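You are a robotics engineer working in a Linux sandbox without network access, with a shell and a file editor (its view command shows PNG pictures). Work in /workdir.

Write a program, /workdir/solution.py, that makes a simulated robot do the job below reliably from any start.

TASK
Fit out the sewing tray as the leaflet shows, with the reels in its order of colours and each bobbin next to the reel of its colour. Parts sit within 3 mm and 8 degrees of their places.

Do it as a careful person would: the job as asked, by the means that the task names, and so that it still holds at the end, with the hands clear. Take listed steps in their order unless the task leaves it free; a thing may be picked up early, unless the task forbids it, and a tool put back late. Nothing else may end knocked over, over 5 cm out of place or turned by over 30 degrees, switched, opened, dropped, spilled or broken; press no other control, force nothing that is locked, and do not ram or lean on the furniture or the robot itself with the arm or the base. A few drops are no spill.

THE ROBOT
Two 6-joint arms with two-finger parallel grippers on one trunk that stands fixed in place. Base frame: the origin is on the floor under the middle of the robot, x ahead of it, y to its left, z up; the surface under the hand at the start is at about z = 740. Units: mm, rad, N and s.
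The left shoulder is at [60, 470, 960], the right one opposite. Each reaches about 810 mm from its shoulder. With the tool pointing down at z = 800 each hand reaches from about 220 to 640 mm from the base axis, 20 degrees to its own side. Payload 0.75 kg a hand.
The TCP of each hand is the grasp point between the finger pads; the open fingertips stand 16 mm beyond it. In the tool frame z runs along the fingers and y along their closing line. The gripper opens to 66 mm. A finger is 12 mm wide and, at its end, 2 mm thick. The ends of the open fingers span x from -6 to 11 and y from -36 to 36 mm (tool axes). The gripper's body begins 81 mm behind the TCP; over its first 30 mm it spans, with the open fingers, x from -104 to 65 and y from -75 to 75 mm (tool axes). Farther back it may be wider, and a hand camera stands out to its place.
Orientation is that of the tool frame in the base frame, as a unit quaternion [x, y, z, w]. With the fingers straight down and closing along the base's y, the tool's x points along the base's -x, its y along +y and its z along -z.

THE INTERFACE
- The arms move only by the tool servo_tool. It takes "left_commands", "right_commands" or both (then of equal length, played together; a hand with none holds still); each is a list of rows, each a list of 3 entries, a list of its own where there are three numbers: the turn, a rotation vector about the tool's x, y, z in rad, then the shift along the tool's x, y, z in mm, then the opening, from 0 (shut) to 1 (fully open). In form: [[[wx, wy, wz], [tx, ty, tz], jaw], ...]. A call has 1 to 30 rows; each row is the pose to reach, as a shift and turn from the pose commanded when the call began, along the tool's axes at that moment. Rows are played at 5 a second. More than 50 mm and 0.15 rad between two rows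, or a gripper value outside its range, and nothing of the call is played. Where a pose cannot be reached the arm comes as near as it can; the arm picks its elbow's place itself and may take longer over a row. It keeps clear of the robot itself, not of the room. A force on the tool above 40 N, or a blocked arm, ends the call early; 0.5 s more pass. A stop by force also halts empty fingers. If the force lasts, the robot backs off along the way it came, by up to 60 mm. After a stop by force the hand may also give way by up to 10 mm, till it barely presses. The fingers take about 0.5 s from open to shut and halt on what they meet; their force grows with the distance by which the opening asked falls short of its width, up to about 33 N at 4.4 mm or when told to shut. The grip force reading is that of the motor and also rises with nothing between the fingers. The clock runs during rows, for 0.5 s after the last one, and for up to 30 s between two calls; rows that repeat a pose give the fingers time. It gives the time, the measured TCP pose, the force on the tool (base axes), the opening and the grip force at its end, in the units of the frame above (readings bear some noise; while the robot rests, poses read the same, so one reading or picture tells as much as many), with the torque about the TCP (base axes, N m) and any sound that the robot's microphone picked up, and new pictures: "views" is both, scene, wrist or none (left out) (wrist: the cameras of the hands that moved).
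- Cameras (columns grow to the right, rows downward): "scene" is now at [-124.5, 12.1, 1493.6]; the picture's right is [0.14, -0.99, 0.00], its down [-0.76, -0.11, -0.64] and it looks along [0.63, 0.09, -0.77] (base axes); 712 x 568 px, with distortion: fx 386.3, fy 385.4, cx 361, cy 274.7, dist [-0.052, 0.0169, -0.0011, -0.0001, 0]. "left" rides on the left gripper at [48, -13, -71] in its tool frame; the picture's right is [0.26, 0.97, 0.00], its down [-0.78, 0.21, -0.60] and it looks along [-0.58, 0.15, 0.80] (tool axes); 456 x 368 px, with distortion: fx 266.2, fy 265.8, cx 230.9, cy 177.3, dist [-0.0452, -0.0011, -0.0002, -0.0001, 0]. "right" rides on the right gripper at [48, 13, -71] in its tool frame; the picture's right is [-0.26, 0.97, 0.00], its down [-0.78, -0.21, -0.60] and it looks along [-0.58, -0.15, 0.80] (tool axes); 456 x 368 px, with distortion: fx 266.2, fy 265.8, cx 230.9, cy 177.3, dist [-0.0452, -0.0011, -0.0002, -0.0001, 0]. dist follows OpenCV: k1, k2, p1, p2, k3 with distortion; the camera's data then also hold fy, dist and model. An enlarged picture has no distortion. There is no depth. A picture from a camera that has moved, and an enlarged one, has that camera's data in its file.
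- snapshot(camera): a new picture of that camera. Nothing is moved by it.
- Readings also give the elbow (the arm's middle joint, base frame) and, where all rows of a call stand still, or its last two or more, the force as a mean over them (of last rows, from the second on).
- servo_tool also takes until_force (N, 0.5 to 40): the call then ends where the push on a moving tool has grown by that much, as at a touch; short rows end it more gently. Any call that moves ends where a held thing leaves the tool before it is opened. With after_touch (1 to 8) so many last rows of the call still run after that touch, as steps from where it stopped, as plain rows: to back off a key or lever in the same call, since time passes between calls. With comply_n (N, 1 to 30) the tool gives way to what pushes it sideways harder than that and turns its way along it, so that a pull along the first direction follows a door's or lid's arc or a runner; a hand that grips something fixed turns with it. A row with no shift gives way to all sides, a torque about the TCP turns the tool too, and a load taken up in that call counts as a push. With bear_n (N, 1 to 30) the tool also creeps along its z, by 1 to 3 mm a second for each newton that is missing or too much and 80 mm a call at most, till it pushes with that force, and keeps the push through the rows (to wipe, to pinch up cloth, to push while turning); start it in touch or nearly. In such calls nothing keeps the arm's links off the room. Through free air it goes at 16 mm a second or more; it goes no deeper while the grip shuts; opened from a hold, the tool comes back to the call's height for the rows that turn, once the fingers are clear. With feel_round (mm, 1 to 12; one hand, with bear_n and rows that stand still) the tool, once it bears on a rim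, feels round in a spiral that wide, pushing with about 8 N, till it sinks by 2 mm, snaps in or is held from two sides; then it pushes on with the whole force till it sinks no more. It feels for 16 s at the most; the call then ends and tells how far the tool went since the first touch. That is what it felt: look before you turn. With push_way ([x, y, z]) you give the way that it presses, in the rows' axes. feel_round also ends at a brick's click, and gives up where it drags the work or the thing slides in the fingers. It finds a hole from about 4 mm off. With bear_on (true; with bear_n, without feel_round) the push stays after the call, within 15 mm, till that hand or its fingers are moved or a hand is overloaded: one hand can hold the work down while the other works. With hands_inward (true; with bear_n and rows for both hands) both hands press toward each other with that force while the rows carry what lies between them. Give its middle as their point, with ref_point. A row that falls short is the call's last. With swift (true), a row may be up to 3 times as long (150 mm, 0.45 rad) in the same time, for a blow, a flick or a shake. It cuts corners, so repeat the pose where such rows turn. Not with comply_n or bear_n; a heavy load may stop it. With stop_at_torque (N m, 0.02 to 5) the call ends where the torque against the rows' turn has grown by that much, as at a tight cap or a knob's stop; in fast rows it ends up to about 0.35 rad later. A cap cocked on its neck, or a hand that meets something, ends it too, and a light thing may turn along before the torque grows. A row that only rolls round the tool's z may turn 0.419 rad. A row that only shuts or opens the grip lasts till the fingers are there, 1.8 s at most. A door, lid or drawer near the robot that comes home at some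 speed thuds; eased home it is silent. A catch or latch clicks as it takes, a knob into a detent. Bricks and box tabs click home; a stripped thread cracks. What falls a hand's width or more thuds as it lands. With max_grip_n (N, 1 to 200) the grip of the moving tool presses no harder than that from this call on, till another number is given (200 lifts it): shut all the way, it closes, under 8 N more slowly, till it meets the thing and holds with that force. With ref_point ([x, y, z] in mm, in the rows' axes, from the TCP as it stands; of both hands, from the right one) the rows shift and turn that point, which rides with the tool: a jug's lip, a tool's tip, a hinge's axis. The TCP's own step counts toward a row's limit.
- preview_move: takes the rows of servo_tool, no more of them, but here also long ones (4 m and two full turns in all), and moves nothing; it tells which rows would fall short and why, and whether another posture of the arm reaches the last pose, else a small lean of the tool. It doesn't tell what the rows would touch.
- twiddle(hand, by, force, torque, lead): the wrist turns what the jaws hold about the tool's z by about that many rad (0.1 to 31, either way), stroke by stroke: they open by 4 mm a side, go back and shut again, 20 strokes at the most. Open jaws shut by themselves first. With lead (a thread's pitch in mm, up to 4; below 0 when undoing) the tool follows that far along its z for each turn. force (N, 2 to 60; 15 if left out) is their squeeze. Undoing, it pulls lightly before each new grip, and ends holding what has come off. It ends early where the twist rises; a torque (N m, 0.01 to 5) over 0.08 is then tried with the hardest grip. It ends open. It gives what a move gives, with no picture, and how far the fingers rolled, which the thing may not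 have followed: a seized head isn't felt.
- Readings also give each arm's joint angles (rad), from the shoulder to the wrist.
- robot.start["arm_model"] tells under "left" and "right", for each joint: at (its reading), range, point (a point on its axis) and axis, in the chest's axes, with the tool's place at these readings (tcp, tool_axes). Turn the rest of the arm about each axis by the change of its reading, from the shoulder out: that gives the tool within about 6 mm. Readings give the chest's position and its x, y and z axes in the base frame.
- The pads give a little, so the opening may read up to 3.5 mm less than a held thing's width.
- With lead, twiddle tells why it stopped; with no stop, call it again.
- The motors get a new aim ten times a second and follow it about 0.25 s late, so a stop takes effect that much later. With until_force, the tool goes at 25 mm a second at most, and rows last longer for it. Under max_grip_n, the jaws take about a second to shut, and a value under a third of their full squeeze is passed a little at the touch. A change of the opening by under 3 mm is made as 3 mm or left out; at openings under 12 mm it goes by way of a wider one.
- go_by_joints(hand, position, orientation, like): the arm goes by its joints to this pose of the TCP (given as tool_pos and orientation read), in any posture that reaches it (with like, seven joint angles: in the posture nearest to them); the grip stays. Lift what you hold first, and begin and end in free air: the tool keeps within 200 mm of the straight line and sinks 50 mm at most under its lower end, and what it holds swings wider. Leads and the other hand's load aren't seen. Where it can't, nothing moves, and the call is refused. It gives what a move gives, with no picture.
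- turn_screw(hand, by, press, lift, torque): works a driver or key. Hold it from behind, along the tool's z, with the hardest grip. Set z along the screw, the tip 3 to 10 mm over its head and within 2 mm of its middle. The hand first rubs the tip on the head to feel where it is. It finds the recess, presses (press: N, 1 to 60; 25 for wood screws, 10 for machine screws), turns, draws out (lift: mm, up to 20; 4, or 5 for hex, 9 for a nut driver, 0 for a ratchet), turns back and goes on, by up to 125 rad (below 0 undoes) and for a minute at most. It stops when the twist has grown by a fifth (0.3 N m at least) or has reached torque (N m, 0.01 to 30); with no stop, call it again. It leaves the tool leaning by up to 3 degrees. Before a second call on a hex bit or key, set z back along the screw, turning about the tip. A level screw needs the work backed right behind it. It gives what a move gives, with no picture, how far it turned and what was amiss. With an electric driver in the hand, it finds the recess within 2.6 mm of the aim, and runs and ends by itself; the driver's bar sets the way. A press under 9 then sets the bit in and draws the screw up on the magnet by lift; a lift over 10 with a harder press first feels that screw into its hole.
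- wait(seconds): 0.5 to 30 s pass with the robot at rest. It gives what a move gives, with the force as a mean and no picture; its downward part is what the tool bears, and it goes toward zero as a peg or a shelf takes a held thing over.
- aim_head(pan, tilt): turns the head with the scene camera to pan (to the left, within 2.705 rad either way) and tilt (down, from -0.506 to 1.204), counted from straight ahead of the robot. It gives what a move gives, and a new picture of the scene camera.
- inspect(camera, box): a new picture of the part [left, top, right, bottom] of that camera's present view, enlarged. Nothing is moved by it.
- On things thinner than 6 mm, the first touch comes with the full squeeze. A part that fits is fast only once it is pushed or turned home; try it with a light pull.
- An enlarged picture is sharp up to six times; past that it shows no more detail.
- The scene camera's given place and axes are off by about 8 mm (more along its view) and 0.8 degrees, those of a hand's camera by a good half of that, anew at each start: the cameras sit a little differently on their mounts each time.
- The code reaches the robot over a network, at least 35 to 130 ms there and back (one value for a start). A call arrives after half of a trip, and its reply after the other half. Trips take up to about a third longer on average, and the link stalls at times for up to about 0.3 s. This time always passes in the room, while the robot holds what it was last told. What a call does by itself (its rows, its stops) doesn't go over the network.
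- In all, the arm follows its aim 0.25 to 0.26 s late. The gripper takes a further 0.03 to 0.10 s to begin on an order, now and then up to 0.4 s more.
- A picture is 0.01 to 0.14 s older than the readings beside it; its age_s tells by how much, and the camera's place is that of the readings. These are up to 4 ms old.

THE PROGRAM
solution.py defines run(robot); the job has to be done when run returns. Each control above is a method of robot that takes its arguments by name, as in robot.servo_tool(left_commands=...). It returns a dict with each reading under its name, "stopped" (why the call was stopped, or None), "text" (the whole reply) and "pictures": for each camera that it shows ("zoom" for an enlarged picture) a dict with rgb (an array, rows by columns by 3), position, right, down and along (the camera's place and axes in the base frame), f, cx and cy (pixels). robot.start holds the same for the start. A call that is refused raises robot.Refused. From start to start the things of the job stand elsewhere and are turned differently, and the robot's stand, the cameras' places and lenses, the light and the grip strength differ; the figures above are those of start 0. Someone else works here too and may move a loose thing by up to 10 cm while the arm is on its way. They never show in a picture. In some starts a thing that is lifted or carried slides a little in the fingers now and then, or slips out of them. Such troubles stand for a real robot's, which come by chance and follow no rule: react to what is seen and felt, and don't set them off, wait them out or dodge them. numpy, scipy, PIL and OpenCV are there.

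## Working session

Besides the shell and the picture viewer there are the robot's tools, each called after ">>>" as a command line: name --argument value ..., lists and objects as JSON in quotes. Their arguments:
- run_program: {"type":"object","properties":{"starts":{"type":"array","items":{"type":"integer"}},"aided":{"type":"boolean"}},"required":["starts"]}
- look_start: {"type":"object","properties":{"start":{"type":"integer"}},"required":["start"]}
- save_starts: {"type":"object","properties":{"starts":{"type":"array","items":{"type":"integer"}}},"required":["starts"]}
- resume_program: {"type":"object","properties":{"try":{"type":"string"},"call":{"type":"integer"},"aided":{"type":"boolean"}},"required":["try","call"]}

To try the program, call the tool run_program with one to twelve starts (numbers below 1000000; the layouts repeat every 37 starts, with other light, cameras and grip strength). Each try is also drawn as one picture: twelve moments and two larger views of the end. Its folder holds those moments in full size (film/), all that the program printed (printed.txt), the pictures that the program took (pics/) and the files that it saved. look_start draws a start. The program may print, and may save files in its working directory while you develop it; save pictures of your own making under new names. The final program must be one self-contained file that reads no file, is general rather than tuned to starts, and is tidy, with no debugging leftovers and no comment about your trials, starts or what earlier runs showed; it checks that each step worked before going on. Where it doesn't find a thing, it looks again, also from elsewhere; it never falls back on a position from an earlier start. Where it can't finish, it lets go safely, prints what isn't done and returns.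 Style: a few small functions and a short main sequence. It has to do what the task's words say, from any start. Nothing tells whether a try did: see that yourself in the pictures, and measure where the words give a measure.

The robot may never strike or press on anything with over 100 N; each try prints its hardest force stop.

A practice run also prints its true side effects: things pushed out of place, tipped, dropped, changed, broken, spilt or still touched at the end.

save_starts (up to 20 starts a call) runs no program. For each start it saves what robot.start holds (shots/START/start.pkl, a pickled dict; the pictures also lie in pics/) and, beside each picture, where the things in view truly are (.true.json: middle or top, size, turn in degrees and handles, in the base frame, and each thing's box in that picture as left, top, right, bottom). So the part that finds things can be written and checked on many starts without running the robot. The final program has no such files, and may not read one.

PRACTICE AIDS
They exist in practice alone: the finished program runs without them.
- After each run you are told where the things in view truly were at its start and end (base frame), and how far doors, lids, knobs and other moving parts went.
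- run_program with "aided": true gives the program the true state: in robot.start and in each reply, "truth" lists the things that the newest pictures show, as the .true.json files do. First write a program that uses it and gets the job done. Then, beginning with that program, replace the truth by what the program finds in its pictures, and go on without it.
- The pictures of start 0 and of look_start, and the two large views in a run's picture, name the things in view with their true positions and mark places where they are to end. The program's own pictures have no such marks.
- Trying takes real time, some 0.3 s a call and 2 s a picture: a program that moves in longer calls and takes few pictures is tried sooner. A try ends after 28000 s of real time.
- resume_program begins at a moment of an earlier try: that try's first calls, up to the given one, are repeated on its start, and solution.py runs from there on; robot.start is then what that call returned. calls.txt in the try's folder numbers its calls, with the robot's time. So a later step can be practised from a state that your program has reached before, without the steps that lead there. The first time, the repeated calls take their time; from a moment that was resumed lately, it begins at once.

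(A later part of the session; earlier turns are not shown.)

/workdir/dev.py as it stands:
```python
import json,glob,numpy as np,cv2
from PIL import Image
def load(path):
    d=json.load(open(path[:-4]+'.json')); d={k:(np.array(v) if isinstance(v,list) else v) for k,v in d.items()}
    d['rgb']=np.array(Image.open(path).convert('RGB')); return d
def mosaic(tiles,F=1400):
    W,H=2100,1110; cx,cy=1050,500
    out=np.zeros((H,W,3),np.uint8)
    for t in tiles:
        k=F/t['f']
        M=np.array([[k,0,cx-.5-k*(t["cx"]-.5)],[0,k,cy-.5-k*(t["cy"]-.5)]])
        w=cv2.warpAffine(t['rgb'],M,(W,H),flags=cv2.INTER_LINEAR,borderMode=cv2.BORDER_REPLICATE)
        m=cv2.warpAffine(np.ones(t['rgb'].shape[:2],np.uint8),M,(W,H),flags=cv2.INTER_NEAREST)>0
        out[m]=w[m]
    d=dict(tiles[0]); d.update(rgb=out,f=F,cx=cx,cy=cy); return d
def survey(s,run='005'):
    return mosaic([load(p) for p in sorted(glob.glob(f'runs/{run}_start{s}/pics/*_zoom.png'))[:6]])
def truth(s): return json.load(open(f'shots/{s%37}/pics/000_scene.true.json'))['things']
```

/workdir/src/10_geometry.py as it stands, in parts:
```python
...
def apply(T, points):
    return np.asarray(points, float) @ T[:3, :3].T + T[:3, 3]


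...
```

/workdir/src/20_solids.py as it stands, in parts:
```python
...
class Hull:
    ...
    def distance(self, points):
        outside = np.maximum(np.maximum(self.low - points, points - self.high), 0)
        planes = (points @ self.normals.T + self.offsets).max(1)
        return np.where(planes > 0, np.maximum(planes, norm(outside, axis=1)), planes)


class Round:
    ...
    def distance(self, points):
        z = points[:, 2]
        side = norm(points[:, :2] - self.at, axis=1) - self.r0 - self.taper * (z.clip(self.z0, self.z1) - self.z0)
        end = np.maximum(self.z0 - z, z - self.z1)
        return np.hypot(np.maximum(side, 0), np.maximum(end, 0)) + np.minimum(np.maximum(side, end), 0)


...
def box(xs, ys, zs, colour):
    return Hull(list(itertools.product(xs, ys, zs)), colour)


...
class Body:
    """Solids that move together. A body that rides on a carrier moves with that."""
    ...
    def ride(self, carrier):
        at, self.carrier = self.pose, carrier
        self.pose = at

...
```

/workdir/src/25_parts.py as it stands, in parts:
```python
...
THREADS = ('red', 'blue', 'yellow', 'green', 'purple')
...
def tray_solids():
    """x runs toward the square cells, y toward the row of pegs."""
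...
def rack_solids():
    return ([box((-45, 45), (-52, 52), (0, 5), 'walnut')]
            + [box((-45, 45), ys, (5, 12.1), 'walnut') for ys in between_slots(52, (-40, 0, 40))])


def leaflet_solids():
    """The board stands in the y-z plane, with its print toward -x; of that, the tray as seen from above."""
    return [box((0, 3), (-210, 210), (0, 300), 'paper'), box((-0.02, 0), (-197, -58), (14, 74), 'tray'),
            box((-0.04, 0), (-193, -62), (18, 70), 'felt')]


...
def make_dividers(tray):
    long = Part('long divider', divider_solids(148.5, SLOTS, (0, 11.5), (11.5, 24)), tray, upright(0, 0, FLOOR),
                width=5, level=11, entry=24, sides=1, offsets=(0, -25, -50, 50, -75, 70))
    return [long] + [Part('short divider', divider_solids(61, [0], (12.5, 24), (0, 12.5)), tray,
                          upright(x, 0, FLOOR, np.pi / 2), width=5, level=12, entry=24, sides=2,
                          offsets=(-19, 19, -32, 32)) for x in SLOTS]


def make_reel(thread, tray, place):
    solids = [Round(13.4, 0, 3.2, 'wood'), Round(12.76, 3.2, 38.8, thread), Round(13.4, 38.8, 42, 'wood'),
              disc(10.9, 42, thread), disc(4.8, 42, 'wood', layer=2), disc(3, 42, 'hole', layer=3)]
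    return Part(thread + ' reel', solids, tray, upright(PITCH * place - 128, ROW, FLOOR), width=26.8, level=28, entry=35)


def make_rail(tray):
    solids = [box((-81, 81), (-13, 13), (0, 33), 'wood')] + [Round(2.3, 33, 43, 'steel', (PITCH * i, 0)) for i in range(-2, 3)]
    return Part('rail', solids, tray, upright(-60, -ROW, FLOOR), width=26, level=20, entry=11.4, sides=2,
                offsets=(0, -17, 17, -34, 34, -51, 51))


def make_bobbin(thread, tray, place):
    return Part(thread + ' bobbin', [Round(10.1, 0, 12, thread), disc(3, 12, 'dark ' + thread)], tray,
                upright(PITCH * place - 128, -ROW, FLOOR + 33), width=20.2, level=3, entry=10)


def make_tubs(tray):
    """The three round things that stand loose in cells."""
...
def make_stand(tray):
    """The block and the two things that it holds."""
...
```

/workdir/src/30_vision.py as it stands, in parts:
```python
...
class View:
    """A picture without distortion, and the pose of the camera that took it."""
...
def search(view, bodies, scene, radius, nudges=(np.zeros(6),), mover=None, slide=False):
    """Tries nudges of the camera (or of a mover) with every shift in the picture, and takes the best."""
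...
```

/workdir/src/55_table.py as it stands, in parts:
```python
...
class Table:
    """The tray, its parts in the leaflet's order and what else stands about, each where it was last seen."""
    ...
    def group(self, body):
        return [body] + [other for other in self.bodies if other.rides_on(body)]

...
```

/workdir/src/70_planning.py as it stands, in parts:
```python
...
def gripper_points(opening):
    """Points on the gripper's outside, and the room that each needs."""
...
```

```bash
cd /workdir; cat src/80_handling.py src/90_main.py exp/trace.py; cat tr.sh lk.py ed.py
```

```text
# ---------------------------------------------------------------- handling

def travel(hand, table, q):
    if hand.adrift:
        hand.resync(hand.q)
    hand.follow(way_to(hand, table, q))
    hand.eagerness = 0.9


def reach(hand, table, tool, tolerance, tries=3):
    """Comes down on a pose of the tool, and again while it is missed by too much."""
    descent = descent_to(hand, table, tool)
    for _ in range(tries):
        height = max(hand.tool()[2, 3], hand.tool(descent[0])[2, 3]) - tool[2, 3]
        hand.swoop(hand.postures(raised(tool, height)), descent)
        if hand.miss(tool) < tolerance:
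            break


def parked(side):
    return joints_for(side, pose((300, 560 * SIDE[side], 1050), (0, np.pi, 0)))


def park(hand, table):
    if norm(hand.q - parked(hand.side)) > 0.2:
        travel(hand, table, parked(hand.side))


def calibrate(hand, table):
    """Looks at the tray with the wrist turned three ways, to learn the arm's errors."""
    toward = (table.tray.centre() - shoulder(hand.side))[:2]
    spot = shoulder(hand.side)[:2] + unit(toward) * min(540, norm(toward) - 110)
    for roll, tilt, height in ((0, 0.0, 150), (1.1, 0.2, 140), (-2.6, 0.6, 135)):
        tool = (upright(*spot, TABLE + height, np.arctan2(toward[1], toward[0])) @ pose(turn=(0, np.pi - tilt, 0))
                @ pose(turn=(0, 0, roll * SIDE[hand.side])))
        travel(hand, table, hand.joints(tool))
        hand.look(table)
    park(hand, table)


def sight(hand, table, part):
    if hand.look(table).get(part, 0) < 0.35:
        raise Trouble('it is not where it should be')


def pick(hand, table, part, grip):
    hand.opening, lift = best_opening(table, part, part.pose @ grip), lift_for(part, part.pose)
    travel(hand, table, vantage(hand, table, part.pose @ grip, lift))
    sight(hand, table, part)
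    above = part.corners()[:, 2].max() + 14 - apply(part.pose @ grip, PAD)[2]
    reach(hand, table, raised(part.pose @ grip, above), 3)
    hand.look(table)
    for _ in range(3):
        reach(hand, table, part.pose @ grip, 1.5, 2)
        sight(hand, table, part)
        if hand.miss(part.pose @ grip) < 1.8:
            break
    hand.set_jaws(0)
    if not max(part.width - 5, 2) < hand.width < part.width + 2:
        raise Trouble('the fingers did not close on it')
    hand.look(table)
    hand.take(part, grip)
    hand.follow(hand.plumb(hand.tool(), 0, lift))
    hand.look_at_held(table)


class Landing:
    """Where the held part is to come down: on its seat, or on a spot of the table."""

    def __init__(self, hand, table, spot=None):
        self.hand, self.table, self.part, self.spot = hand, table, hand.held, spot
        at = self.part.goal() if spot is None else spot
        costs, tools = ratings(hand, self.part, at, hand.grip()[None], 2, table.others(self.part), slack=1.2)
        self.cost, self.twin = costs[0], inverse(at) @ tools[0] @ inverse(hand.grip())
        self.entry = self.part.entry if spot is None else 0

    def pose(self):
        return (self.part.goal() if self.spot is None else self.spot) @ self.twin

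    def tool(self, height=0.0):
        return raised(self.pose(), height) @ self.hand.grip()

    def height(self):
        """How far the part's foot is over its place, at the end that is highest."""
        foot = np.array([(x, 0, 0) for x in (self.part.low[0], self.part.high[0])])
        return (apply(self.part.pose, foot) - apply(self.pose(), foot))[:, 2].max()

    def look(self):
        self.hand.look(self.table)
        self.hand.look_at_held(self.table)

    def engage(self):
        """Brings a close-fitting part into the mouth of its seat, sliding it on the rim where it catches."""
        for _ in range(5):
            reach(self.hand, self.table, self.tool(self.entry + 3), 0.8)
            shift, height = np.zeros(3), self.entry - 1.5
            for _ in range(3):
                self.hand.follow(self.hand.plumb(pose(shift) @ self.tool(), height, self.entry - 5.5))
                self.look()
                if self.height() < self.entry - 2.5:
                    return self.hand.slacken()
                shift, height = shift + (self.pose() - self.part.pose)[:3, 3] * (1, 1, 0), self.entry - 5.5
        raise Trouble('it does not go in')

    def hover(self):
        """Brings a part with room around it just over its place."""
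        for _ in range(3):
            reach(self.hand, self.table, self.tool(3), 1.0 if self.entry else 3)
            self.look()
            if self.hand.miss(self.tool(self.height())) < (1.3 if self.entry else 4):
                break

    def lower(self, line):
        """Lowers the part along a pose of the tool till it stands."""
        for press in (1.5, 3, 4):
            over = self.tool()[2, 3] - line[2, 3]
            self.hand.follow(self.hand.plumb(line, over + self.height(), over - press)[1:])
            self.look()
            if self.height() < 1.5:
                break
            line = self.tool()


def place(landing):
    hand, table, part = landing.hand, landing.table, landing.part
    if np.isinf(landing.cost):
        raise Trouble('it cannot be set down as it is held')
    travel(hand, table, hand.postures(landing.tool(lift_for(part, landing.pose()))))
    landing.look()
    reach(hand, table, landing.tool(landing.entry + 14), 2.5)
    landing.look()
    if landing.entry and part.play < 2:
        landing.engage()
        landing.lower(hand.tool())
        hand.slacken()
    else:
        landing.hover()
        landing.lower(hand.tool(hand.asked))
    release(landing)


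def release(landing):
    hand, table, part, at = landing.hand, landing.table, landing.part, landing.pose()
    opening, grip = best_opening(table, part, hand.tool()), hand.grip()
    if not landing.entry or part.play > 1:
        at = pose((part.pose - at)[:3, 3] * (1, 1, 0)) @ at
    hand.let_go().pose = at
    part.ride(part.base if landing.entry else None)
    hand.set_jaws(opening)
    hand.look(table)
    lift = lift_for(part, at)
    tool = pose((apply(part.pose @ grip, PAD) - apply(hand.tool(), PAD)) * (1, 1, 0)) @ hand.tool()
    hand.follow([*hand.plumb(tool, 2, lift), vantage(hand, table, tool, lift)])
    sight(hand, table, part)


def carry(hands, table, part):
    leg = plan(hands, table, part)
    for hand in hands:
        hand.doubt(0.6)
        if hand is not leg.hand:
            park(hand, table)
    pick(leg.hand, table, part, leg.grip)
    place(Landing(leg.hand, table, leg.spot))


def withdraw(hand, table):
    """Takes the hand out of wherever it is, sets down what it holds, and parks it."""
    if not hand.held and hand.opening == 0:
        hand.set_jaws(min(max(hand.width + 8, 14), OPEN))
    lowest = hand.held.corners()[:, 2].min() if hand.held else apply(hand.tool(), PAD)[2]
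    if lowest < TABLE + HOVER - 10:
        hand.follow(hand.plumb(hand.tool(), 0, TABLE + HOVER - lowest))
    if hand.held:
        hand.look_at_held(table)
        place(min((Landing(hand, table, spot) for spot in free_spots(table, hand.held)), key=lambda option: option.cost))
    park(hand, table)


def take_stock(robot, hands, table):
    """Clears the view and looks over the whole table."""
    for hand in hands:
        for _ in range(3):
            try:
                withdraw(hand, table)
                break
            except Trouble as trouble:
                print(f'{hand.side} hand: {trouble}')
        hand.doubt(2)
    table.update(panorama(robot))
def fit_out(robot, hands, table):
    """Seats the parts in their order, till a look over the table finds none left that can be seated."""
    tries, checked = dict.fromkeys(table.parts, 0), False
    while True:
        due = [part for part in table.parts if not part.seated() and not part.lost and tries[part] < 6]
        if due:
            tries[due[0]] += 1
            try:
                checked = False
                carry(hands, table, due[0])
                continue
            except Trouble as trouble:
                print(f'{due[0].name}: {trouble}')
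        elif checked:
            return
        take_stock(robot, hands, table)
        checked = True


def run(robot):
    hands = [Hand(robot, side) for side in SIDE]
    for hand in hands:
        hand.resync(parked(hand.side))
    table = Table(panorama(robot))
    for hand in hands:
        calibrate(hand, table)
    fit_out(robot, hands, table)
    print('Not done:', ', '.join(part.name for part in table.parts if not part.seated()) or 'nothing')
import pickle, time, os, traceback
np.set_printoptions(precision=2, suppress=True, linewidth=220)
class TR:
    n=0; calls=0; t0=time.time(); out=open('trace.txt','w'); table=None; hands=[]; stop=None; truth=None
def tr(*a):
    print('[%d %ds]'%(TR.calls,time.time()-TR.t0),*a,file=TR.out,flush=True)
def fmt(t): return ' '.join('%.1f'%x for x in t[:3])+' | '+' '.join('%.0f'%(1000*x) for x in t[3:])
def _state(hand,table):
    pic=dict(hand.picture); pic['rgb']=cv2.imencode('.png',pic['rgb'])[1]
    return dict(side=hand.side,pic=pic,view=hand.view.pose,mount=hand.mount,q=hand.q,aim=hand.aim,width=hand.width,errors=hand.errors.copy(),spread=hand.spread.copy(),
                poses=[b.pose for b in table.bodies],names=[b.name for b in table.bodies],held=hand.held and table.bodies.index(hand.held),taken=getattr(hand,'taken',None),
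                carriers=[table.bodies.index(b.carrier) if isinstance(b.carrier,Body) else None for b in table.bodies],truth=TR.truth)
def _wrap(owner,name):
    def deco(g):
        f=getattr(owner,name) if not isinstance(owner,dict) else owner[name]
        h=lambda *a,**k:g(f,*a,**k)
        owner.__setitem__(name,h) if isinstance(owner,dict) else setattr(owner,name,h)
    return deco
@_wrap(Hand,'look')
def _(f,self,table,*a,**k):
    self.expose(table); TR.n+=1; before=self.tool(); s0=_state(self,table); r=f(self,table,*a,**k); s1=_state(self,table); del s1['pic']
    pickle.dump((s0,s1),open('look%03d.pkl'%TR.n,'wb'))
    tr('  look',TR.n,self.side[0],'corr',fmt(twist(inverse(before)@self.tool())),' '.join('%s:%.2f'%(b.name[:3]+b.name.split()[-1][0],s) for b,s in r.items())); return r
@_wrap(Hand,'look_at_held')
def _(f,self,table,*a,**k):
    r=f(self,table,*a,**k); pad=self.tool()@pose(PAD)
    tr('  held %.2f'%r,fmt(twist(inverse(pad)@self.held.pose@inverse(self.view.pose@self.taken)@pad))); return r
@_wrap(globals(),'reach')
def _(f,hand,table,target,*a,**k):
    c=TR.calls; f(hand,table,target,*a,**k); tr('  reach',TR.calls-c,'miss %.1f'%hand.miss(target),fmt(np.r_[apply(hand.tool(),PAD)-apply(target,PAD),twist(inverse(target)@hand.tool())[3:]]),'run-in',TR.runin,'w',hand.width)
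@_wrap(globals(),'descent_to')
def _(f,hand,table,tool):
    d=f(hand,table,tool); TR.runin=round(hand.tool(d[0])[2,3]-tool[2,3]); return d
@_wrap(Landing,'look')
def _(f,self):
    f(self); h=self.hand; tr('    LAND',self.part.name,'h %.1f'%self.height(),'err',fmt(twist(inverse(self.pose())@self.part.pose)),'F',np.round(h.reply[h.side+'_wrist_force'],1),'w',h.width)
@_wrap(globals(),'release')
def _(f,l):
    try: f(l)
    finally: tr('    RELEASED',l.part.name,fmt(twist(inverse(l.pose())@l.part.pose)),l.part.seated())
@_wrap(Finder,'merit')
def _(f,self,body,*a):
    m=f(self,body,*a); TR.merits.append('%s:%.2f'%(body.name[:3]+body.name.split()[-1][0],m)); return m
@_wrap(Table,'update')
def _(f,self,view,*a,**k):
    TR.merits=[]; before=[b.pose for b in self.bodies]; pickle.dump(_bodies(self),open('before%03d.pkl'%TR.n,'wb')); f(self,view,*a,**k); tr('UPDATE',' '.join(TR.merits))
    for b,at in zip(self.bodies,before):
        if norm(b.pose-at)>1.5 and not b.carrier: tr('   moved',b.name,fmt(twist(at)),'->',fmt(twist(b.pose)),'LOST' if b.lost else '')
def _bodies(table):
    return dict(poses=[b.pose for b in table.bodies],names=[b.name for b in table.bodies],carriers=[table.bodies.index(b.carrier) if isinstance(b.carrier,Body) else None for b in table.bodies],lost=[b.lost for b in table.bodies],camera=table.camera)
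@_wrap(globals(),'plan')
def _(f,hands,table,part,*a,**k):
    if TR.stop and TR.stop(part): raise SystemExit
    L=f(hands,table,part,*a,**k); tr('PLAN',part.name,L.hand.side,'tilt %.0f'%np.degrees(np.arcsin(-L.grip[2,0])),'cost %.1f'%L.cost,'grip',apply(L.grip,PAD),'from',part.pose[:3,3],'' if L.spot is None else 'VIA %s'%L.spot[:2,3]); return L
@_wrap(Trouble,'__init__')
def _(f,self,*a):
    f(self,*a); tr('TROUBLE',*a)
class Spy:
    def __init__(s,robot): s.r=robot; s.start=robot.start; s.Refused=robot.Refused; s.log=[]
    def __getattr__(s,name):
        def call(**k):
            TR.calls+=1; r=getattr(s.r,name)(**k)
            s.log.append((name,k,{a:b for a,b in r.items() if a not in('pictures',)}))
            if 'truth' in r: TR.truth=r['truth']
            if r.get('stopped'): tr('STOPPED',name,r['stopped'],'|',r['text'][:300].replace('\n',' '))
            if 'sound' in r: tr('SOUND',r['sound'])
            return r
        return call
@_wrap(globals(),'panorama')
def _(f,*a,**k):
    v=f(*a,**k); TR.n+=1; cv2.imwrite('survey%03d.jpg'%TR.n,v.rgb[...,::-1].clip(0,255).astype(np.uint8),[cv2.IMWRITE_JPEG_QUALITY,96]); pickle.dump((v.f,v.middle,v.pose),open('survey%03d.pkl'%TR.n,'wb')); tr('survey',TR.n); return v
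_run=run
def run(robot):
    spy=Spy(robot)
    try: _run(spy)
    except SystemExit: pass
    except Exception: tr(traceback.format_exc()); print(traceback.format_exc()[-300:])
    pickle.dump(spy.log,open('calls.pkl','wb')); tr('END')
#!/bin/bash
# tr.sh RUN from to : trace lines between call numbers (compact)
awk -v a=$2 -v b=$3 '{n=substr($1,2)+0; if (substr($1,1,1)=="[" && n>=a && n<=b) {$2=""; print}}' /workdir/runs/$1/trace.txt | sed 's/ F \[.*\]//; s/0\.\([0-9][0-9]\)/.\1/g' | cut -c1-${4:-130}
"""lk.py RUN n1 n2 ... : overlays of saved looks (n = after, -n = before, rn = raw)"""
from core import *
import sys
def restore(run,n,after=True):
    s0,s1=pickle.load(open(f'/workdir/runs/{run}/look{n:03d}.pkl','rb')); s=s1 if after else s0
    pic=dict(s0['pic']); pic['rgb']=cv2.imdecode(pic['rgb'],1)
    T=Table.__new__(Table); T.tray,T.rack,T.leaflet=Body('tray',tray_solids()),Body('rack',rack_solids()),Body('leaflet',leaflet_solids()); T.tape=Body('tape',[box((-10,10),(-500,500),(0,0.05),'tape')])
    T.parts=make_dividers(T.tray)+[make_reel(t,T.tray,i) for i,t in enumerate(THREADS)]+[make_rail(T.tray)]+[make_bobbin(t,T.tray,i) for i,t in enumerate(THREADS)]+make_tubs(T.tray)+make_stand(T.tray)
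    T.bodies=[T.tray,T.rack,T.leaflet,T.tape]+T.parts; pool=list(T.bodies); B=[]
    for name,at in zip(s['names'],s['poses']):
        b=next(b for b in pool if b.name==name); pool.remove(b); b.pose=at; B.append(b)
    for b,c in zip(B,s['carriers']):
        if c is not None: b.ride(B[c])
    h=Hand.__new__(Hand); h.side,h.q,h.width,h.errors,h.spread,h.mount,h.picture,h.taken=s['side'],s['q'],s['width'],s['errors'].copy(),s['spread'].copy(),s['mount'],pic,s['taken']
    h.view=View(pic,s['view']); h.fingers=[Body('finger',finger_solids(k),np.eye(4)) for k in(-1,1)]; h.show_fingers(); h.held=None
    if s['held']: h.held=B[s['held']]; h.held.ride(h.view)
    return h,T
if __name__=='__main__':
    ims=[]
    for a in sys.argv[2:]:
        h,T=restore(sys.argv[1],abs(int(a.strip('r'))),a[0]!='-'); sc=h.expose(T)
        im=overlay(h.view,[b for b in sc if b not in(T.tape,T.leaflet)],sc,2) if a[0]!='r' else cv2.resize((h.view.rgb/h.view.gain.mean()*1.15).clip(0,255).astype(np.uint8),None,fx=2,fy=2,interpolation=cv2.INTER_CUBIC)
        cv2.putText(im,a,(5,25),0,0.9,(255,255,0),2); ims.append(im)
    n=len(ims); sheet(ims,2 if n<=4 else 3,size=(800,650) if n<=2 else (700,565) if n<=4 else (600,485))
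def sub(f,a,b):
    f='/workdir/'+f; s=open(f).read(); assert s.count(a)==1,(f,s.count(a),a); open(f,'w').write(s.replace(a,b))
def cutoff(f,a,b=None,new=''):
    f='/workdir/'+f; s=open(f).read(); i=s.index(a); j=s.index(b,i) if b else len(s); open(f,'w').write(s[:i]+new+s[j:])
```

```bash
cd /workdir; ls runs | tail -8; python3 - <<'E'
import pickle,collections
for r in ('014_start1','014_start3'):
    L=pickle.load(open(f'runs/{r}/calls.pkl','rb'))
    c=collections.Counter(k for _,_,rep in L for k in rep)
    print(r,len(L),{k:v for k,v in c.items() if v<200})
    for i,(n,k,rep) in enumerate(L):
        ks=[a for a in rep if 'reach' in a]
        if ks: print(i,n,ks,rep[ks[0]], rep[ks[0].split()[0]+'_tool_pos'])
E
cat core.py; cat exp/e5.py | head -40
```

```text
012_start4
013_start1
013_start2
013_start3
013_start4
014_start1
014_start3
015_start3
014_start1 946 {'3.36 times; it has an f, cx and cy of its own': 58, '3.34 times; it has an f, cx and cy of its own': 58, '3.47 times; it has an f, cx and cy of its own': 29, '3.45 times; it has an f, cx and cy of its own': 29, "left joints allow a turn about the tool's z of": 189}
014_start3 979 {'3.88 times; it has an f, cx and cy of its own': 60, '3.86 times; it has an f, cx and cy of its own': 60, '4.02 times; it has an f, cx and cy of its own': 30, '4.00 times; it has an f, cx and cy of its own': 30, "right joints allow a turn about the tool's z of": 191, 'left hand out of reach, approached as far as the arm can': 22, 'stopped in row 4 (left hand)': 1, 'stopped in row 12 (right hand)': 1}
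197 servo_tool ['left hand out of reach, approached as far as the arm can'] row 7 (row 7: the arm would meet the robot's body; short by 7.0 mm and 0.017 rad) [285.2, -1.8, 815.3]
198 servo_tool ['left hand out of reach, approached as far as the arm can'] row 7 (row 7: the arm would meet the robot's body; short by 5.0 mm and 0.017 rad) [287.8, 0.9, 815.9]
199 servo_tool ['left hand out of reach, approached as far as the arm can'] row 9 (row 9: the arm would meet the robot's body; short by 6.0 mm and 0.017 rad) [288.1, 2.1, 816.3]
201 servo_tool ['left hand out of reach, approached as far as the arm can'] row 7 (row 7: the arm would meet the robot's body; short by 6.0 mm and 0.017 rad) [291.2, 0.8, 818.2]
202 servo_tool ['left hand out of reach, approached as far as the arm can'] row 9 (row 9: the arm would meet the robot's body; short by 6.0 mm and 0.017 rad) [292.1, -0.2, 819.0]
203 servo_tool ['left hand out of reach, approached as far as the arm can'] row 9 (row 9: the arm would meet the robot's body; short by 6.0 mm and 0.017 rad) [291.3, -0.0, 819.3]
205 servo_tool ['left hand out of reach, approached as far as the arm can'] row 9 (row 9: the arm would meet the robot's body; short by 4.0 mm and 0.0 rad) [292.9, -0.4, 818.7]
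206 servo_tool ['left hand out of reach, approached as far as the arm can'] row 9 (row 9: the arm would meet the robot's body; short by 3.0 mm and 0.0 rad) [294.0, 1.2, 819.2]
207 servo_tool ['left hand out of reach, approached as far as the arm can'] row 9 (row 9: the arm would meet the robot's body; short by 7.0 mm and 0.017 rad) [294.0, 2.2, 820.5]
209 servo_tool ['left hand out of reach, approached as far as the arm can'] row 9 (row 9: the arm would meet the robot's body; short by 5.0 mm and 0.017 rad) [296.3, 2.0, 820.3]
210 servo_tool ['left hand out of reach, approached as far as the arm can'] row 9 (row 9: the arm would meet the robot's body; short by 6.0 mm and 0.017 rad) [296.4, 1.8, 821.1]
211 servo_tool ['left hand out of reach, approached as far as the arm can'] row 9 (row 9: the arm would meet the robot's body; short by 4.0 mm and 0.0 rad) [295.6, 2.8, 820.1]
213 servo_tool ['left hand out of reach, approached as far as the arm can'] row 7 (row 7: the arm would meet the robot's body; short by 9.0 mm and 0.0 rad) [295.6, 4.4, 820.5]
354 servo_tool ['left hand out of reach, approached as far as the arm can'] row 4 (row 4: joint 5 at its end (1 is at the shoulder); short by 4.0 mm and 0.017 rad) [205.3, 565.6, 1139.0]
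357 servo_tool ['left hand out of reach, approached as far as the arm can'] row 2 (row 2: joint 6 at its end (1 is at the shoulder); short by 16.0 mm and 0.017 rad) [9.2, 288.4, 1074.8]
358 servo_tool ['left hand out of reach, approached as far as the arm can'] row 1 (row 1: joint 6 at its end (1 is at the shoulder); short by 20.0 mm and 0.035 rad) [7.1, 290.2, 1077.3]
359 servo_tool ['left hand out of reach, approached as far as the arm can'] row 4 (row 4: joint 6 at its end (1 is at the shoulder); short by 8.0 mm and 0.017 rad) [3.6, 326.2, 1063.8]
367 servo_tool ['left hand out of reach, approached as far as the arm can'] row 24 (row 24: joint 6 at its end (1 is at the shoulder); short by 5.0 mm and 0.017 rad) [245.4, 51.1, 1127.8]
368 servo_tool ['left hand out of reach, approached as far as the arm can'] row 1 (row 1: joint 6 at its end (1 is at the shoulder); short by 14.0 mm and 0.035 rad) [246.2, 50.0, 1128.4]
371 servo_tool ['left hand out of reach, approached as far as the arm can'] row 7 (row 7: the arm would meet the robot's body; short by 9.0 mm and 0.035 rad) [205.8, 461.7, 798.1]
373 servo_tool ['left hand out of reach, approached as far as the arm can'] row 1 (row 1: the arm would meet the robot's body; short by 12.0 mm and 0.07 rad) [205.5, 461.7, 797.9]
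374 servo_tool ['left hand out of reach, approached as far as the arm can'] row 1 (row 1: the arm would meet the robot's body; short by 23.0 mm and 0.087 rad) [205.3, 461.5, 798.1]
import glob as _g
for _f in sorted(_g.glob('/workdir/src/[0-8]*.py')): exec(compile(open(_f).read(),_f,'exec'))
from dev import *
import pickle,time
np.set_printoptions(precision=2,suppress=True,linewidth=200)
def overlay(view,bodies,scene,k=2,crop=None,edges=None):
    im=cv2.resize((view.rgb/view.gain.mean()*1.15).clip(0,255).astype(np.uint8),None,fx=k,fy=k,interpolation=cv2.INTER_CUBIC)
    e=visible_edges(view,bodies,scene,4); w,px,n=e.placed(view,bodies)
    if len(px):
        off,cl=edge_offsets(view,e,px,n,2.5)
        for p,o,c in zip(px,off,cl):
            cv2.circle(im,tuple(((p*k+(k-1)/2)*16).round().astype(int)),14,(0,255,0) if c>0.5 and abs(o)<1 else (255,0,255),-1,cv2.LINE_AA,4)
    if crop=='auto' and len(px):
        a=(px.min(0)*k-25).clip(0).astype(int); b=(px.max(0)*k+25).astype(int); im=im[a[1]:b[1],a[0]:b[0]]
    return im
def sheet(ims,cols,path='v/a.png',size=None):
    if size:
        ims=[cv2.resize(i,None,fx=min(size[0]/i.shape[1],size[1]/i.shape[0]),fy=min(size[0]/i.shape[1],size[1]/i.shape[0]),interpolation=cv2.INTER_AREA) for i in ims]
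    h=max(i.shape[0] for i in ims); w=max(i.shape[1] for i in ims); rows=-(-len(ims)//cols)
    W=np.zeros((rows*h,cols*w,3),np.uint8)
    for n,i in enumerate(ims): W[n//cols*h:n//cols*h+i.shape[0],n%cols*w:n%cols*w+i.shape[1]]=i
    Image.fromarray(W).save('/workdir/'+path)
def shift_camera(view,shift):
    view.pose=stepped(view.pose,np.r_[0,0,0,shift[1]/view.f,-shift[0]/view.f,0])
import pickle
def run(robot):
    out=[]; side='left'; a=Arm(robot,side); a.resync(parked(side)); A=forward(side,a.aim)
    def rows(Ts): return [[t[3:].tolist(),t[:3].tolist(),0.6] for t in (twist(inverse(A)@T) for T in Ts)]
    for y,z in ((60,755),(60,800),(60,850),(60,900),(250,755),(250,830),(450,755)):
        for az in (0,-0.8,-1.57,0.8):
            for tilt in (-40,-20,0,25,50):
                R=upright(0,0,0,az)@pose(turn=(0,np.pi-np.radians(tilt),0))
                if tilt<0: R=upright(0,0,0,np.pi)@R
                Ts=[pose((x,y,z))@R@pose(-PAD) for x in np.arange(400,167,-8.)]
                ok=joint_room(joints_for(side,np.array(Ts)))>0
                Ts=[T for T,o in zip(Ts,ok) if o]
                if len(Ts)<4: continue
                try: r=robot.preview_move(left_commands=rows(Ts)); out.append((y,z,az,tilt,Ts,r['text']))
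                except robot.Refused as e: out.append((y,z,az,tilt,Ts,'REFUSED '+str(e)))
    pickle.dump(out,open('log.pkl','wb'))
```

```bash
cd /workdir; grep -n "PLAN\|TROUBLE\|RELEASED" runs/014_start1/trace.txt | cut -c1-150 | head -70; ./tr.sh 014_start1 60 125 140 | grep -v "look " | head -60
```

```text
8:[30 73s] PLAN long divider right tilt -20 cost 1.4 grip [ 0.   -0.   18.07] from [362.3   61.32 745.  ] 
32:[54 113s]     RELEASED long divider 0.0 0.0 0.0 | -0 0 -0 True
33:[54 113s] PLAN short divider right tilt -10 cost 1.3 grip [19.   -0.   18.48] from [323.34  66.11 745.  ] 
57:[79 160s]     RELEASED short divider -0.0 0.0 -0.0 | -0 -0 -0 True
58:[79 160s] PLAN short divider right tilt -10 cost 1.3 grip [19.   -0.   18.48] from [281.45  70.91 745.  ] 
98:[117 235s] TROUBLE it is not where it should be
99:[117 235s]     RELEASED short divider -0.0 0.0 -0.0 | 0 -0 0 True
102:[126 247s] PLAN red reel left tilt -10 cost 0.8 grip [ 0.    0.   34.48] from [470.57 282.23 740.  ] 
126:[152 290s]     RELEASED red reel -0.0 0.0 0.0 | 0 0 -0 True
127:[152 290s] PLAN blue reel left tilt -25 cost 1.1 grip [-0.    0.   35.28] from [617.43 165.92 740.  ] 
157:[181 338s]     RELEASED blue reel -0.0 -0.0 0.0 | 0 -0 0 True
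158:[181 338s] PLAN yellow reel left tilt 25 cost 1.3 grip [-0.    0.   35.28] from [543.   337.88 740.  ] 
182:[210 387s]     RELEASED yellow reel 0.0 0.0 0.0 | -0 0 -0 True
183:[210 388s] PLAN green reel left tilt 30 cost 2.2 grip [-0.    0.   35.44] from [562.93 185.93 740.  ] 
207:[235 425s]     RELEASED green reel -0.0 0.0 0.0 | -0 0 -0 True
208:[235 425s] PLAN purple reel left tilt -25 cost 3.1 grip [-0.    0.   35.28] from [657.28 226.7  740.  ] VIA [320. -30.]
232:[261 465s]     RELEASED purple reel -1.0 1.4 -0.0 | -0 -0 -0 False
233:[261 465s] PLAN purple reel right tilt -10 cost 0.7 grip [-0.   -0.   34.48] from [321.59 -29.37 740.  ] 
257:[288 505s]     RELEASED purple reel 0.0 0.0 0.0 | -0 -0 -0 True
258:[288 505s] PLAN rail left tilt -20 cost 0.9 grip [ 0.   -0.   27.07] from [446.69 502.42 740.  ] 
282:[315 548s]     RELEASED rail 0.0 0.0 0.0 | -0 -0 -0 True
283:[315 548s] PLAN red bobbin left tilt -10 cost 2.2 grip [ 0.   -0.    9.48] from [496.94 145.48 740.  ] 
307:[341 595s]     RELEASED red bobbin 0.0 0.0 0.0 | -0 -0 0 True
308:[341 595s] PLAN blue bobbin left tilt -10 cost 2.2 grip [-0.    0.    9.48] from [419.28 339.94 740.  ] 
332:[366 633s]     RELEASED blue bobbin -0.0 -0.0 0.0 | -0 0 -0 True
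333:[366 633s] PLAN yellow bobbin left tilt -10 cost 2.2 grip [0.   0.   9.48] from [302.28 263.51 740.  ] 
357:[394 683s]     RELEASED yellow bobbin 0.0 -0.0 0.0 | -0 -0 -0 True
358:[394 683s] PLAN green bobbin left tilt -20 cost 2.3 grip [-0.   -0.   10.07] from [425.2  140.45 740.  ] 
392:[432 770s]     RELEASED green bobbin -0.0 0.0 0.0 | -0 0 -0 True
393:[432 770s] PLAN purple bobbin left tilt -25 cost 2.4 grip [-0.    0.   10.28] from [298.1  337.22 740.  ] 
417:[458 815s]     RELEASED purple bobbin 0.0 0.0 0.0 | 0 0 0 True
418:[458 816s] PLAN pincushion right tilt -30 cost 1.4 grip [ 0.   -0.   34.44] from [625.82 -90.45 740.  ] 
442:[486 877s] TROUBLE it is not where it should be
443:[486 877s]     RELEASED pincushion -0.2 0.2 -0.0 | -0 -0 -0 True
450:[495 888s] PLAN short divider right tilt 0 cost 1.4 grip [-32.   -0.   17.7] from [ 490.77 -159.38  740.  ] 
452:[498 894s] TROUBLE it is not where it should be
455:[507 905s] PLAN short divider right tilt 0 cost 1.4 grip [-32.   -0.   17.7] from [ 490.77 -159.38  740.  ] 
457:[510 911s] TROUBLE it is not where it should be
460:[519 922s] PLAN short divider right tilt 0 cost 1.4 grip [-32.   -0.   17.7] from [ 490.77 -159.38  740.  ] 
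462:[522 927s] TROUBLE it is not where it should be
465:[531 939s] PLAN short divider right tilt 0 cost 1.4 grip [-32.   -0.   17.7] from [ 490.77 -159.38  740.  ] 
467:[534 944s] TROUBLE it is not where it should be
470:[543 956s] PLAN short divider right tilt 0 cost 1.4 grip [-32.   -0.   17.7] from [ 490.77 -159.38  740.  ] 
472:[546 962s] TROUBLE it is not where it should be
475:[555 973s] TROUBLE no grip reaches it
478:[562 981s] TROUBLE no grip reaches it
481:[569 989s] TROUBLE no grip reaches it
484:[576 998s] TROUBLE no grip reaches it
487:[583 1006s] TROUBLE no grip reaches it
490:[590 1014s] PLAN canister right tilt -10 cost 0.7 grip [ 0.   -0.   39.48] from [ 610.8  -259.39  740.  ] 
514:[613 1056s]     RELEASED canister -0.6 -0.2 -0.0 | 0 -0 -0 True
515:[613 1056s] PLAN ribbon right tilt -10 cost 0.7 grip [-0.   -0.   35.48] from [ 340.83 -169.37  740.  ] 
521:[621 1068s] TROUBLE the fingers did not close on it
524:[631 1080s] PLAN ribbon right tilt -10 cost 0.7 grip [-0.    0.   35.48] from [ 340.4  -168.72  740.  ] 
530:[638 1090s] TROUBLE the fingers did not close on it
534:[648 1103s] PLAN ribbon right tilt -10 cost 0.7 grip [ 0.   -0.   35.48] from [ 340.63 -167.7   740.  ] 
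540:[655 1113s] TROUBLE the fingers did not close on it
543:[665 1125s] PLAN ribbon right tilt -10 cost 0.7 grip [-0.    0.   35.48] from [ 340.36 -168.06  740.  ] 
549:[672 1134s] TROUBLE the fingers did not close on it
552:[682 1146s] PLAN ribbon right tilt -10 cost 0.7 grip [ 0.   -0.   35.48] from [ 340.2  -166.69  740.  ] 
558:[690 1157s] TROUBLE the fingers did not close on it
561:[701 1172s] PLAN ribbon right tilt -10 cost 0.7 grip [-0.   -0.   35.48] from [ 339.58 -168.52  740.  ] 
567:[708 1181s] TROUBLE the fingers did not close on it
571:[718 1194s] PLAN block right tilt 0 cost 1.5 grip [ 0.  -0.  32.2] from [ 366.75 -356.45  740.  ] 
601:[748 1263s]     RELEASED block 0.2 0.8 0.0 | 0 -0 0 True
602:[748 1263s] PLAN thimble right tilt 0 cost 1.1 grip [ 0.  -0.  11.7] from [ 355.76 -247.63  740.  ] 
626:[775 1319s] TROUBLE it is not where it should be
627:[775 1319s]     RELEASED thimble -0.2 -0.1 0.0 | 0 -0 -2 True
633:[785 1333s] PLAN canister right tilt 0 cost 0.8 grip [ 0.  -0.  38.7] from [ 505.75 -187.75  747.  ] 
639:[792 1345s] TROUBLE it is not where it should be
[64  held .83 -0.0 -0.1 -0.0 | -1 1 -2
[68  held .88 -0.1 -0.1 -0.1 | -3 2 -3
[68  LAND short divider h 70.2 err 1.7 0.3 69.7 | 5 -7 -3 w 3.8
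[69  reach 1 miss 2.1 -0.9 1.6 0.6 | -1 -6 3 run-in 0 w 3.8
[70  held .91 -0.0 -0.1 -0.0 | -4 1 -2
[70  LAND short divider h 39.0 err 0.7 -1.3 38.6 | 0 -6 -3 w 3.8
[71  reach 1 miss 0.8 -0.1 -0.7 0.1 | 2 2 -1 run-in 0 w 3.8
[73  held .89 -0.0 -0.1 -0.0 | -3 0 -1
[73  LAND short divider h 17.5 err 0.2 0.2 17.5 | -4 1 1 w 3.8
[75  held .96 0.0 -0.1 -0.1 | -3 1 -1
[75  LAND short divider h 0.1 err 0.2 -0.3 -0.1 | -7 3 6 w 3.8
[79  RELEASED short divider -0.0 0.0 -0.0 | -0 -0 -0 True
[79  PLAN short divider right tilt -10 cost 1.3 grip [19. -0. 18.48] from [281.45 7.91 745. ]
[84  reach 1 miss 1.2 1.0 -0.6 -0.9 | -5 2 -8 run-in 0 w 18.9
[86  reach 1 miss 1.0 0.1 0.9 0.2 | 1 -1 2 run-in 0 w 18.9
[91  held .59 0.0 -0.0 -0.0 | -2 2 -4
[95  held .81 -0.0 0.1 0.0 | -2 -0 -1
[95  LAND short divider h 73.6 err 0.5 0.5 73.1 | -9 -7 -7 w 3.8
[96  reach 1 miss 1.1 0.9 0.2 1.0 | -1 2 4 run-in 0 w 3.8
[97  held .90 -0.0 0.1 0.0 | -2 0 -2
[97  LAND short divider h 39.2 err -0.8 -0.0 39.1 | 1 1 -5 w 3.8
[98  reach 1 miss 0.8 -0.6 -0.2 -0.3 | 3 -1 3 run-in 0 w 3.8
[100  held .85 -0.0 0.1 0.1 | -2 -3 4
[100  LAND short divider h 22.3 err 0.1 -0.2 22.1 | -3 -2 -4 w 4.1
[102  held .83 -0.0 0.1 0.0 | -3 -4 7
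[102  LAND short divider h 21.9 err 0.0 -0.4 21.8 | -2 -2 -2 w 3.8
[104  held .84 -0.0 0.1 0.0 | -2 -5 10
[104  LAND short divider h 21.7 err -0.2 -0.6 21.5 | -4 3 -2 w 3.8
[105  reach 1 miss 0.5 -0.3 -0.2 0.2 | 6 3 2 run-in 0 w 3.8
[107  held .77 -0.0 0.2 0.0 | -2 -5 11
[107  LAND short divider h 19.9 err 1.5 1.0 19.7 | 3 -4 -1 w 4.1
[109  held .89 0.0 -0.0 0.0 | -0 0 -0
[109  LAND short divider h 23.5 err 0.4 0.0 14.7 | -1 -144 3 w 4.1
[111  held .91 0.0 -0.0 0.0 | 0 -0 -0
[111  LAND short divider h 24.6 err -1.3 -0.2 14.8 | -7 -162 -8 w 4.1
[113  held .93 0.0 -0.0 0.0 | -0 -0 0
[113  LAND short divider h 23.8 err -0.7 -0.6 14.4 | -10 -155 -5 w 4.1
[117  TROUBLE it is not where it should be
[117  RELEASED short divider -0.0 0.0 -0.0 | 0 -0 0 True
```

```bash
cd /workdir; export OMP_NUM_THREADS=1; cat > t40.py <<'E'
from core import *
import re
out=pickle.load(open('runs/015_start3/log.pkl','rb'))
for front,top in ((195,860),(185,860),(190,880),(180,850)):
    TR=Body('trunk',[box((-200,front),(-600,600),(0,top),'finger')],np.eye(4))
    res=[]
    for y,z,az,tilt,Ts,text in out:
        m=re.search(r"[Rr]ows? (\d+)[^;]*?robot's body",text)
        if not m: continue
        k=int(m.group(1))-1
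        P,need=gripper_points(40)
        g=[ (TR.solids[0].distance(apply(T,P))-need).min() for T in Ts]
        res.append((round(g[k],0),y,z,az,tilt))
    res.sort(reverse=True); print(front,top,len(res),res[:6],np.median([r[0] for r in res]))
print(out[0][5][:400])
E
python3 t40.py
```

```text
195 860 76 [(np.float64(-13.0), 250, 830, -1.57, 25), (np.float64(-13.0), 250, 830, -1.57, -20), (np.float64(-13.0), 60, 800, -1.57, 0), (np.float64(-14.0), 250, 830, -0.8, 0), (np.float64(-15.0), 60, 755, 0, 50), (np.float64(-16.0), 250, 830, -1.57, 0)] -27.0
185 860 76 [(np.float64(-6.0), 250, 830, -0.8, 0), (np.float64(-6.0), 250, 830, -1.57, 25), (np.float64(-6.0), 250, 830, -1.57, -20), (np.float64(-7.0), 60, 800, -1.57, 0), (np.float64(-8.0), 250, 830, -1.57, 0), (np.float64(-9.0), 60, 800, 0.8, 0)] -19.0
190 880 76 [(np.float64(-16.0), 250, 830, -1.57, 25), (np.float64(-16.0), 250, 830, -1.57, -20), (np.float64(-18.0), 250, 830, -0.8, 0), (np.float64(-18.0), 250, 830, -1.57, 0), (np.float64(-18.0), 60, 800, -1.57, 0), (np.float64(-21.0), 250, 755, 0, -40)] -26.0
180 850 76 [(np.float64(2.0), 250, 830, -1.57, 25), (np.float64(2.0), 60, 800, -1.57, 0), (np.float64(1.0), 250, 830, -1.57, -20), (np.float64(-1.0), 250, 830, -0.8, 0), (np.float64(-2.0), 250, 830, -1.57, -40), (np.float64(-3.0), 250, 830, -1.57, 0)] -12.0
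left hand would fall short: row 8, 9, 10, 11, 12, 13, 14, 15, 16, 17, 18, 19, 20, 21, 22, 23, 24, 25, 26, 27, 28, 29, 30 (row 8: the arm would meet the robot's body; short by 7.0 mm and 0.0 rad; no clear posture reaches the last pose from here)
```

```bash
cd /workdir; export OMP_NUM_THREADS=1; cp -r src old/src_c4; ls runs/014_start1/*.jpg | head -30 | xargs -n1 basename | tr '\n' ' '; ls runs/014_start3/*.jpg | xargs -n1 basename | tr '\n' ' '; cat > sv.py <<'E'
"""restore a saved survey: (view, table before update)"""
from core import *
def table_from(s):
    T=Table.__new__(Table); T.tray,T.rack,T.leaflet=Body('tray',tray_solids()),Body('rack',rack_solids()),Body('leaflet',leaflet_solids()); T.tape=Body('tape',[box((-10,10),(-500,500),(0,0.05),'tape')])
    T.parts=make_dividers(T.tray)+[make_reel(t,T.tray,i) for i,t in enumerate(THREADS)]+[make_rail(T.tray)]+[make_bobbin(t,T.tray,i) for i,t in enumerate(THREADS)]+make_tubs(T.tray)+make_stand(T.tray)
    T.bodies=[T.tray,T.rack,T.leaflet,T.tape]+T.parts; pool=list(T.bodies); B=[]
    for name,at,lost in zip(s['names'],s['poses'],s['lost']):
        b=next(b for b in pool if b.name==name); pool.remove(b); b.pose=at; b.lost=lost; B.append(b)
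    for b,c in zip(B,s['carriers']):
        if c is not None: b.ride(B[c])
    T.camera=s['camera']; return T
def survey_view(run,n):
    f,middle,at=pickle.load(open(f'/workdir/runs/{run}/survey{n:03d}.pkl','rb'))
    rgb=cv2.imread(f'/workdir/runs/{run}/survey{n:03d}.jpg')[...,::-1]
    return View(dict(rgb=rgb,f=f,cx=middle[0]+.5,cy=middle[1]+.5),at)
def survey_of(run,n):
    return survey_view(run,n),table_from(pickle.load(open(f'/workdir/runs/{run}/before{n:03d}.pkl','rb')))
E
grep -n "UPDATE" runs/014_start3/trace.txt | cut -c1-260 | head -8
```

```text
survey001.jpg survey043.jpg survey179.jpg survey181.jpg survey183.jpg survey185.jpg survey187.jpg survey189.jpg survey190.jpg survey191.jpg survey192.jpg survey193.jpg survey194.jpg survey208.jpg survey212.jpg survey216.jpg survey220.jpg survey224.jpg survey228.jpg survey251.jpg survey255.jpg survey259.jpg survey263.jpg survey284.jpg survey286.jpg survey288.jpg survey290.jpg survey292.jpg survey294.jpg survey001.jpg survey077.jpg survey083.jpg survey089.jpg survey095.jpg survey099.jpg survey103.jpg survey105.jpg survey107.jpg survey109.jpg survey206.jpg survey228.jpg survey230.jpg survey232.jpg survey234.jpg survey236.jpg survey238.jpg survey274.jpg survey275.jpg survey276.jpg survey277.jpg survey278.jpg survey279.jpg survey280.jpg survey281.jpg survey282.jpg survey283.jpg survey284.jpg survey285.jpg survey286.jpg 189:[232 434s] UPDATE lond:0.81 shod:0.91 shod:0.90 redr:0.76 blur:0.73 yelr:0.05 grer:0.87 purr:0.87 rair:0.92 redb:0.97 blub:0.97 yelb:0.96 greb:0.96 purb:0.96 pinp:0.76 canc:0.82 ribr:0.89 blob:0.98 thit:0.87 neec:0.90
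204:[260 468s] UPDATE lond:0.82 shod:0.91 shod:0.91 redr:0.74 blur:0.73 grer:0.89 purr:0.87 rair:0.93 redb:0.97 blub:0.97 yelb:0.96 greb:0.96 purb:0.96 pinp:0.76 canc:0.82 ribr:0.88 blob:0.98 thit:0.84 neec:0.90
217:[288 502s] UPDATE lond:0.82 shod:0.91 shod:0.90 redr:0.76 blur:0.73 grer:0.90 purr:0.00 rair:0.91 redb:0.97 blub:0.97 yelb:0.96 greb:0.96 purb:0.96 pinp:0.76 canc:0.80 ribr:0.88 blob:0.98 thit:0.84 neec:0.90
231:[314 536s] UPDATE lond:0.82 shod:0.91 shod:0.91 redr:0.76 blur:0.73 grer:0.89 purr:0.86 rair:0.91 redb:0.97 blub:0.97 yelb:0.97 greb:0.96 purb:0.96 pinp:0.76 canc:0.81 ribr:0.88 blob:0.98 thit:0.86 neec:0.90
240:[334 563s] UPDATE lond:0.82 shod:0.91 shod:0.91 redr:0.76 blur:0.73 grer:0.89 purr:0.85 rair:0.92 redb:0.97 blub:0.97 yelb:0.97 greb:0.96 purb:0.96 pinp:0.76 canc:0.82 ribr:0.88 blob:0.98 thit:0.83 neec:0.90
249:[354 589s] UPDATE lond:0.82 shod:0.90 shod:0.91 redr:0.76 blur:0.73 grer:0.89 purr:0.85 rair:0.92 redb:0.97 blub:0.97 yelb:0.97 greb:0.96 purb:0.96 pinp:0.76 canc:0.82 ribr:0.88 blob:0.98 thit:0.84 neec:0.90
254:[367 602s] UPDATE lond:0.81 shod:0.90 shod:0.90 redr:0.76 blur:0.75 grer:0.90 purr:0.87 rair:0.92 redb:0.97 blub:0.97 yelb:0.97 greb:0.96 purb:0.96 pinp:0.76 canc:0.81 ribr:0.88 blob:0.98 thit:0.87 neec:0.90
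259:[383 620s] UPDATE lond:0.82 shod:0.90 shod:0.91 redr:0.76 blur:0.72 grer:0.90 purr:0.85 rair:0.91 redb:0.97 blub:0.97 yelb:0.97 greb:0.96 purb:0.96 pinp:0.76 canc:0.81 ribr:0.88 blob:0.98 thit:0.84 neec:0.90
```

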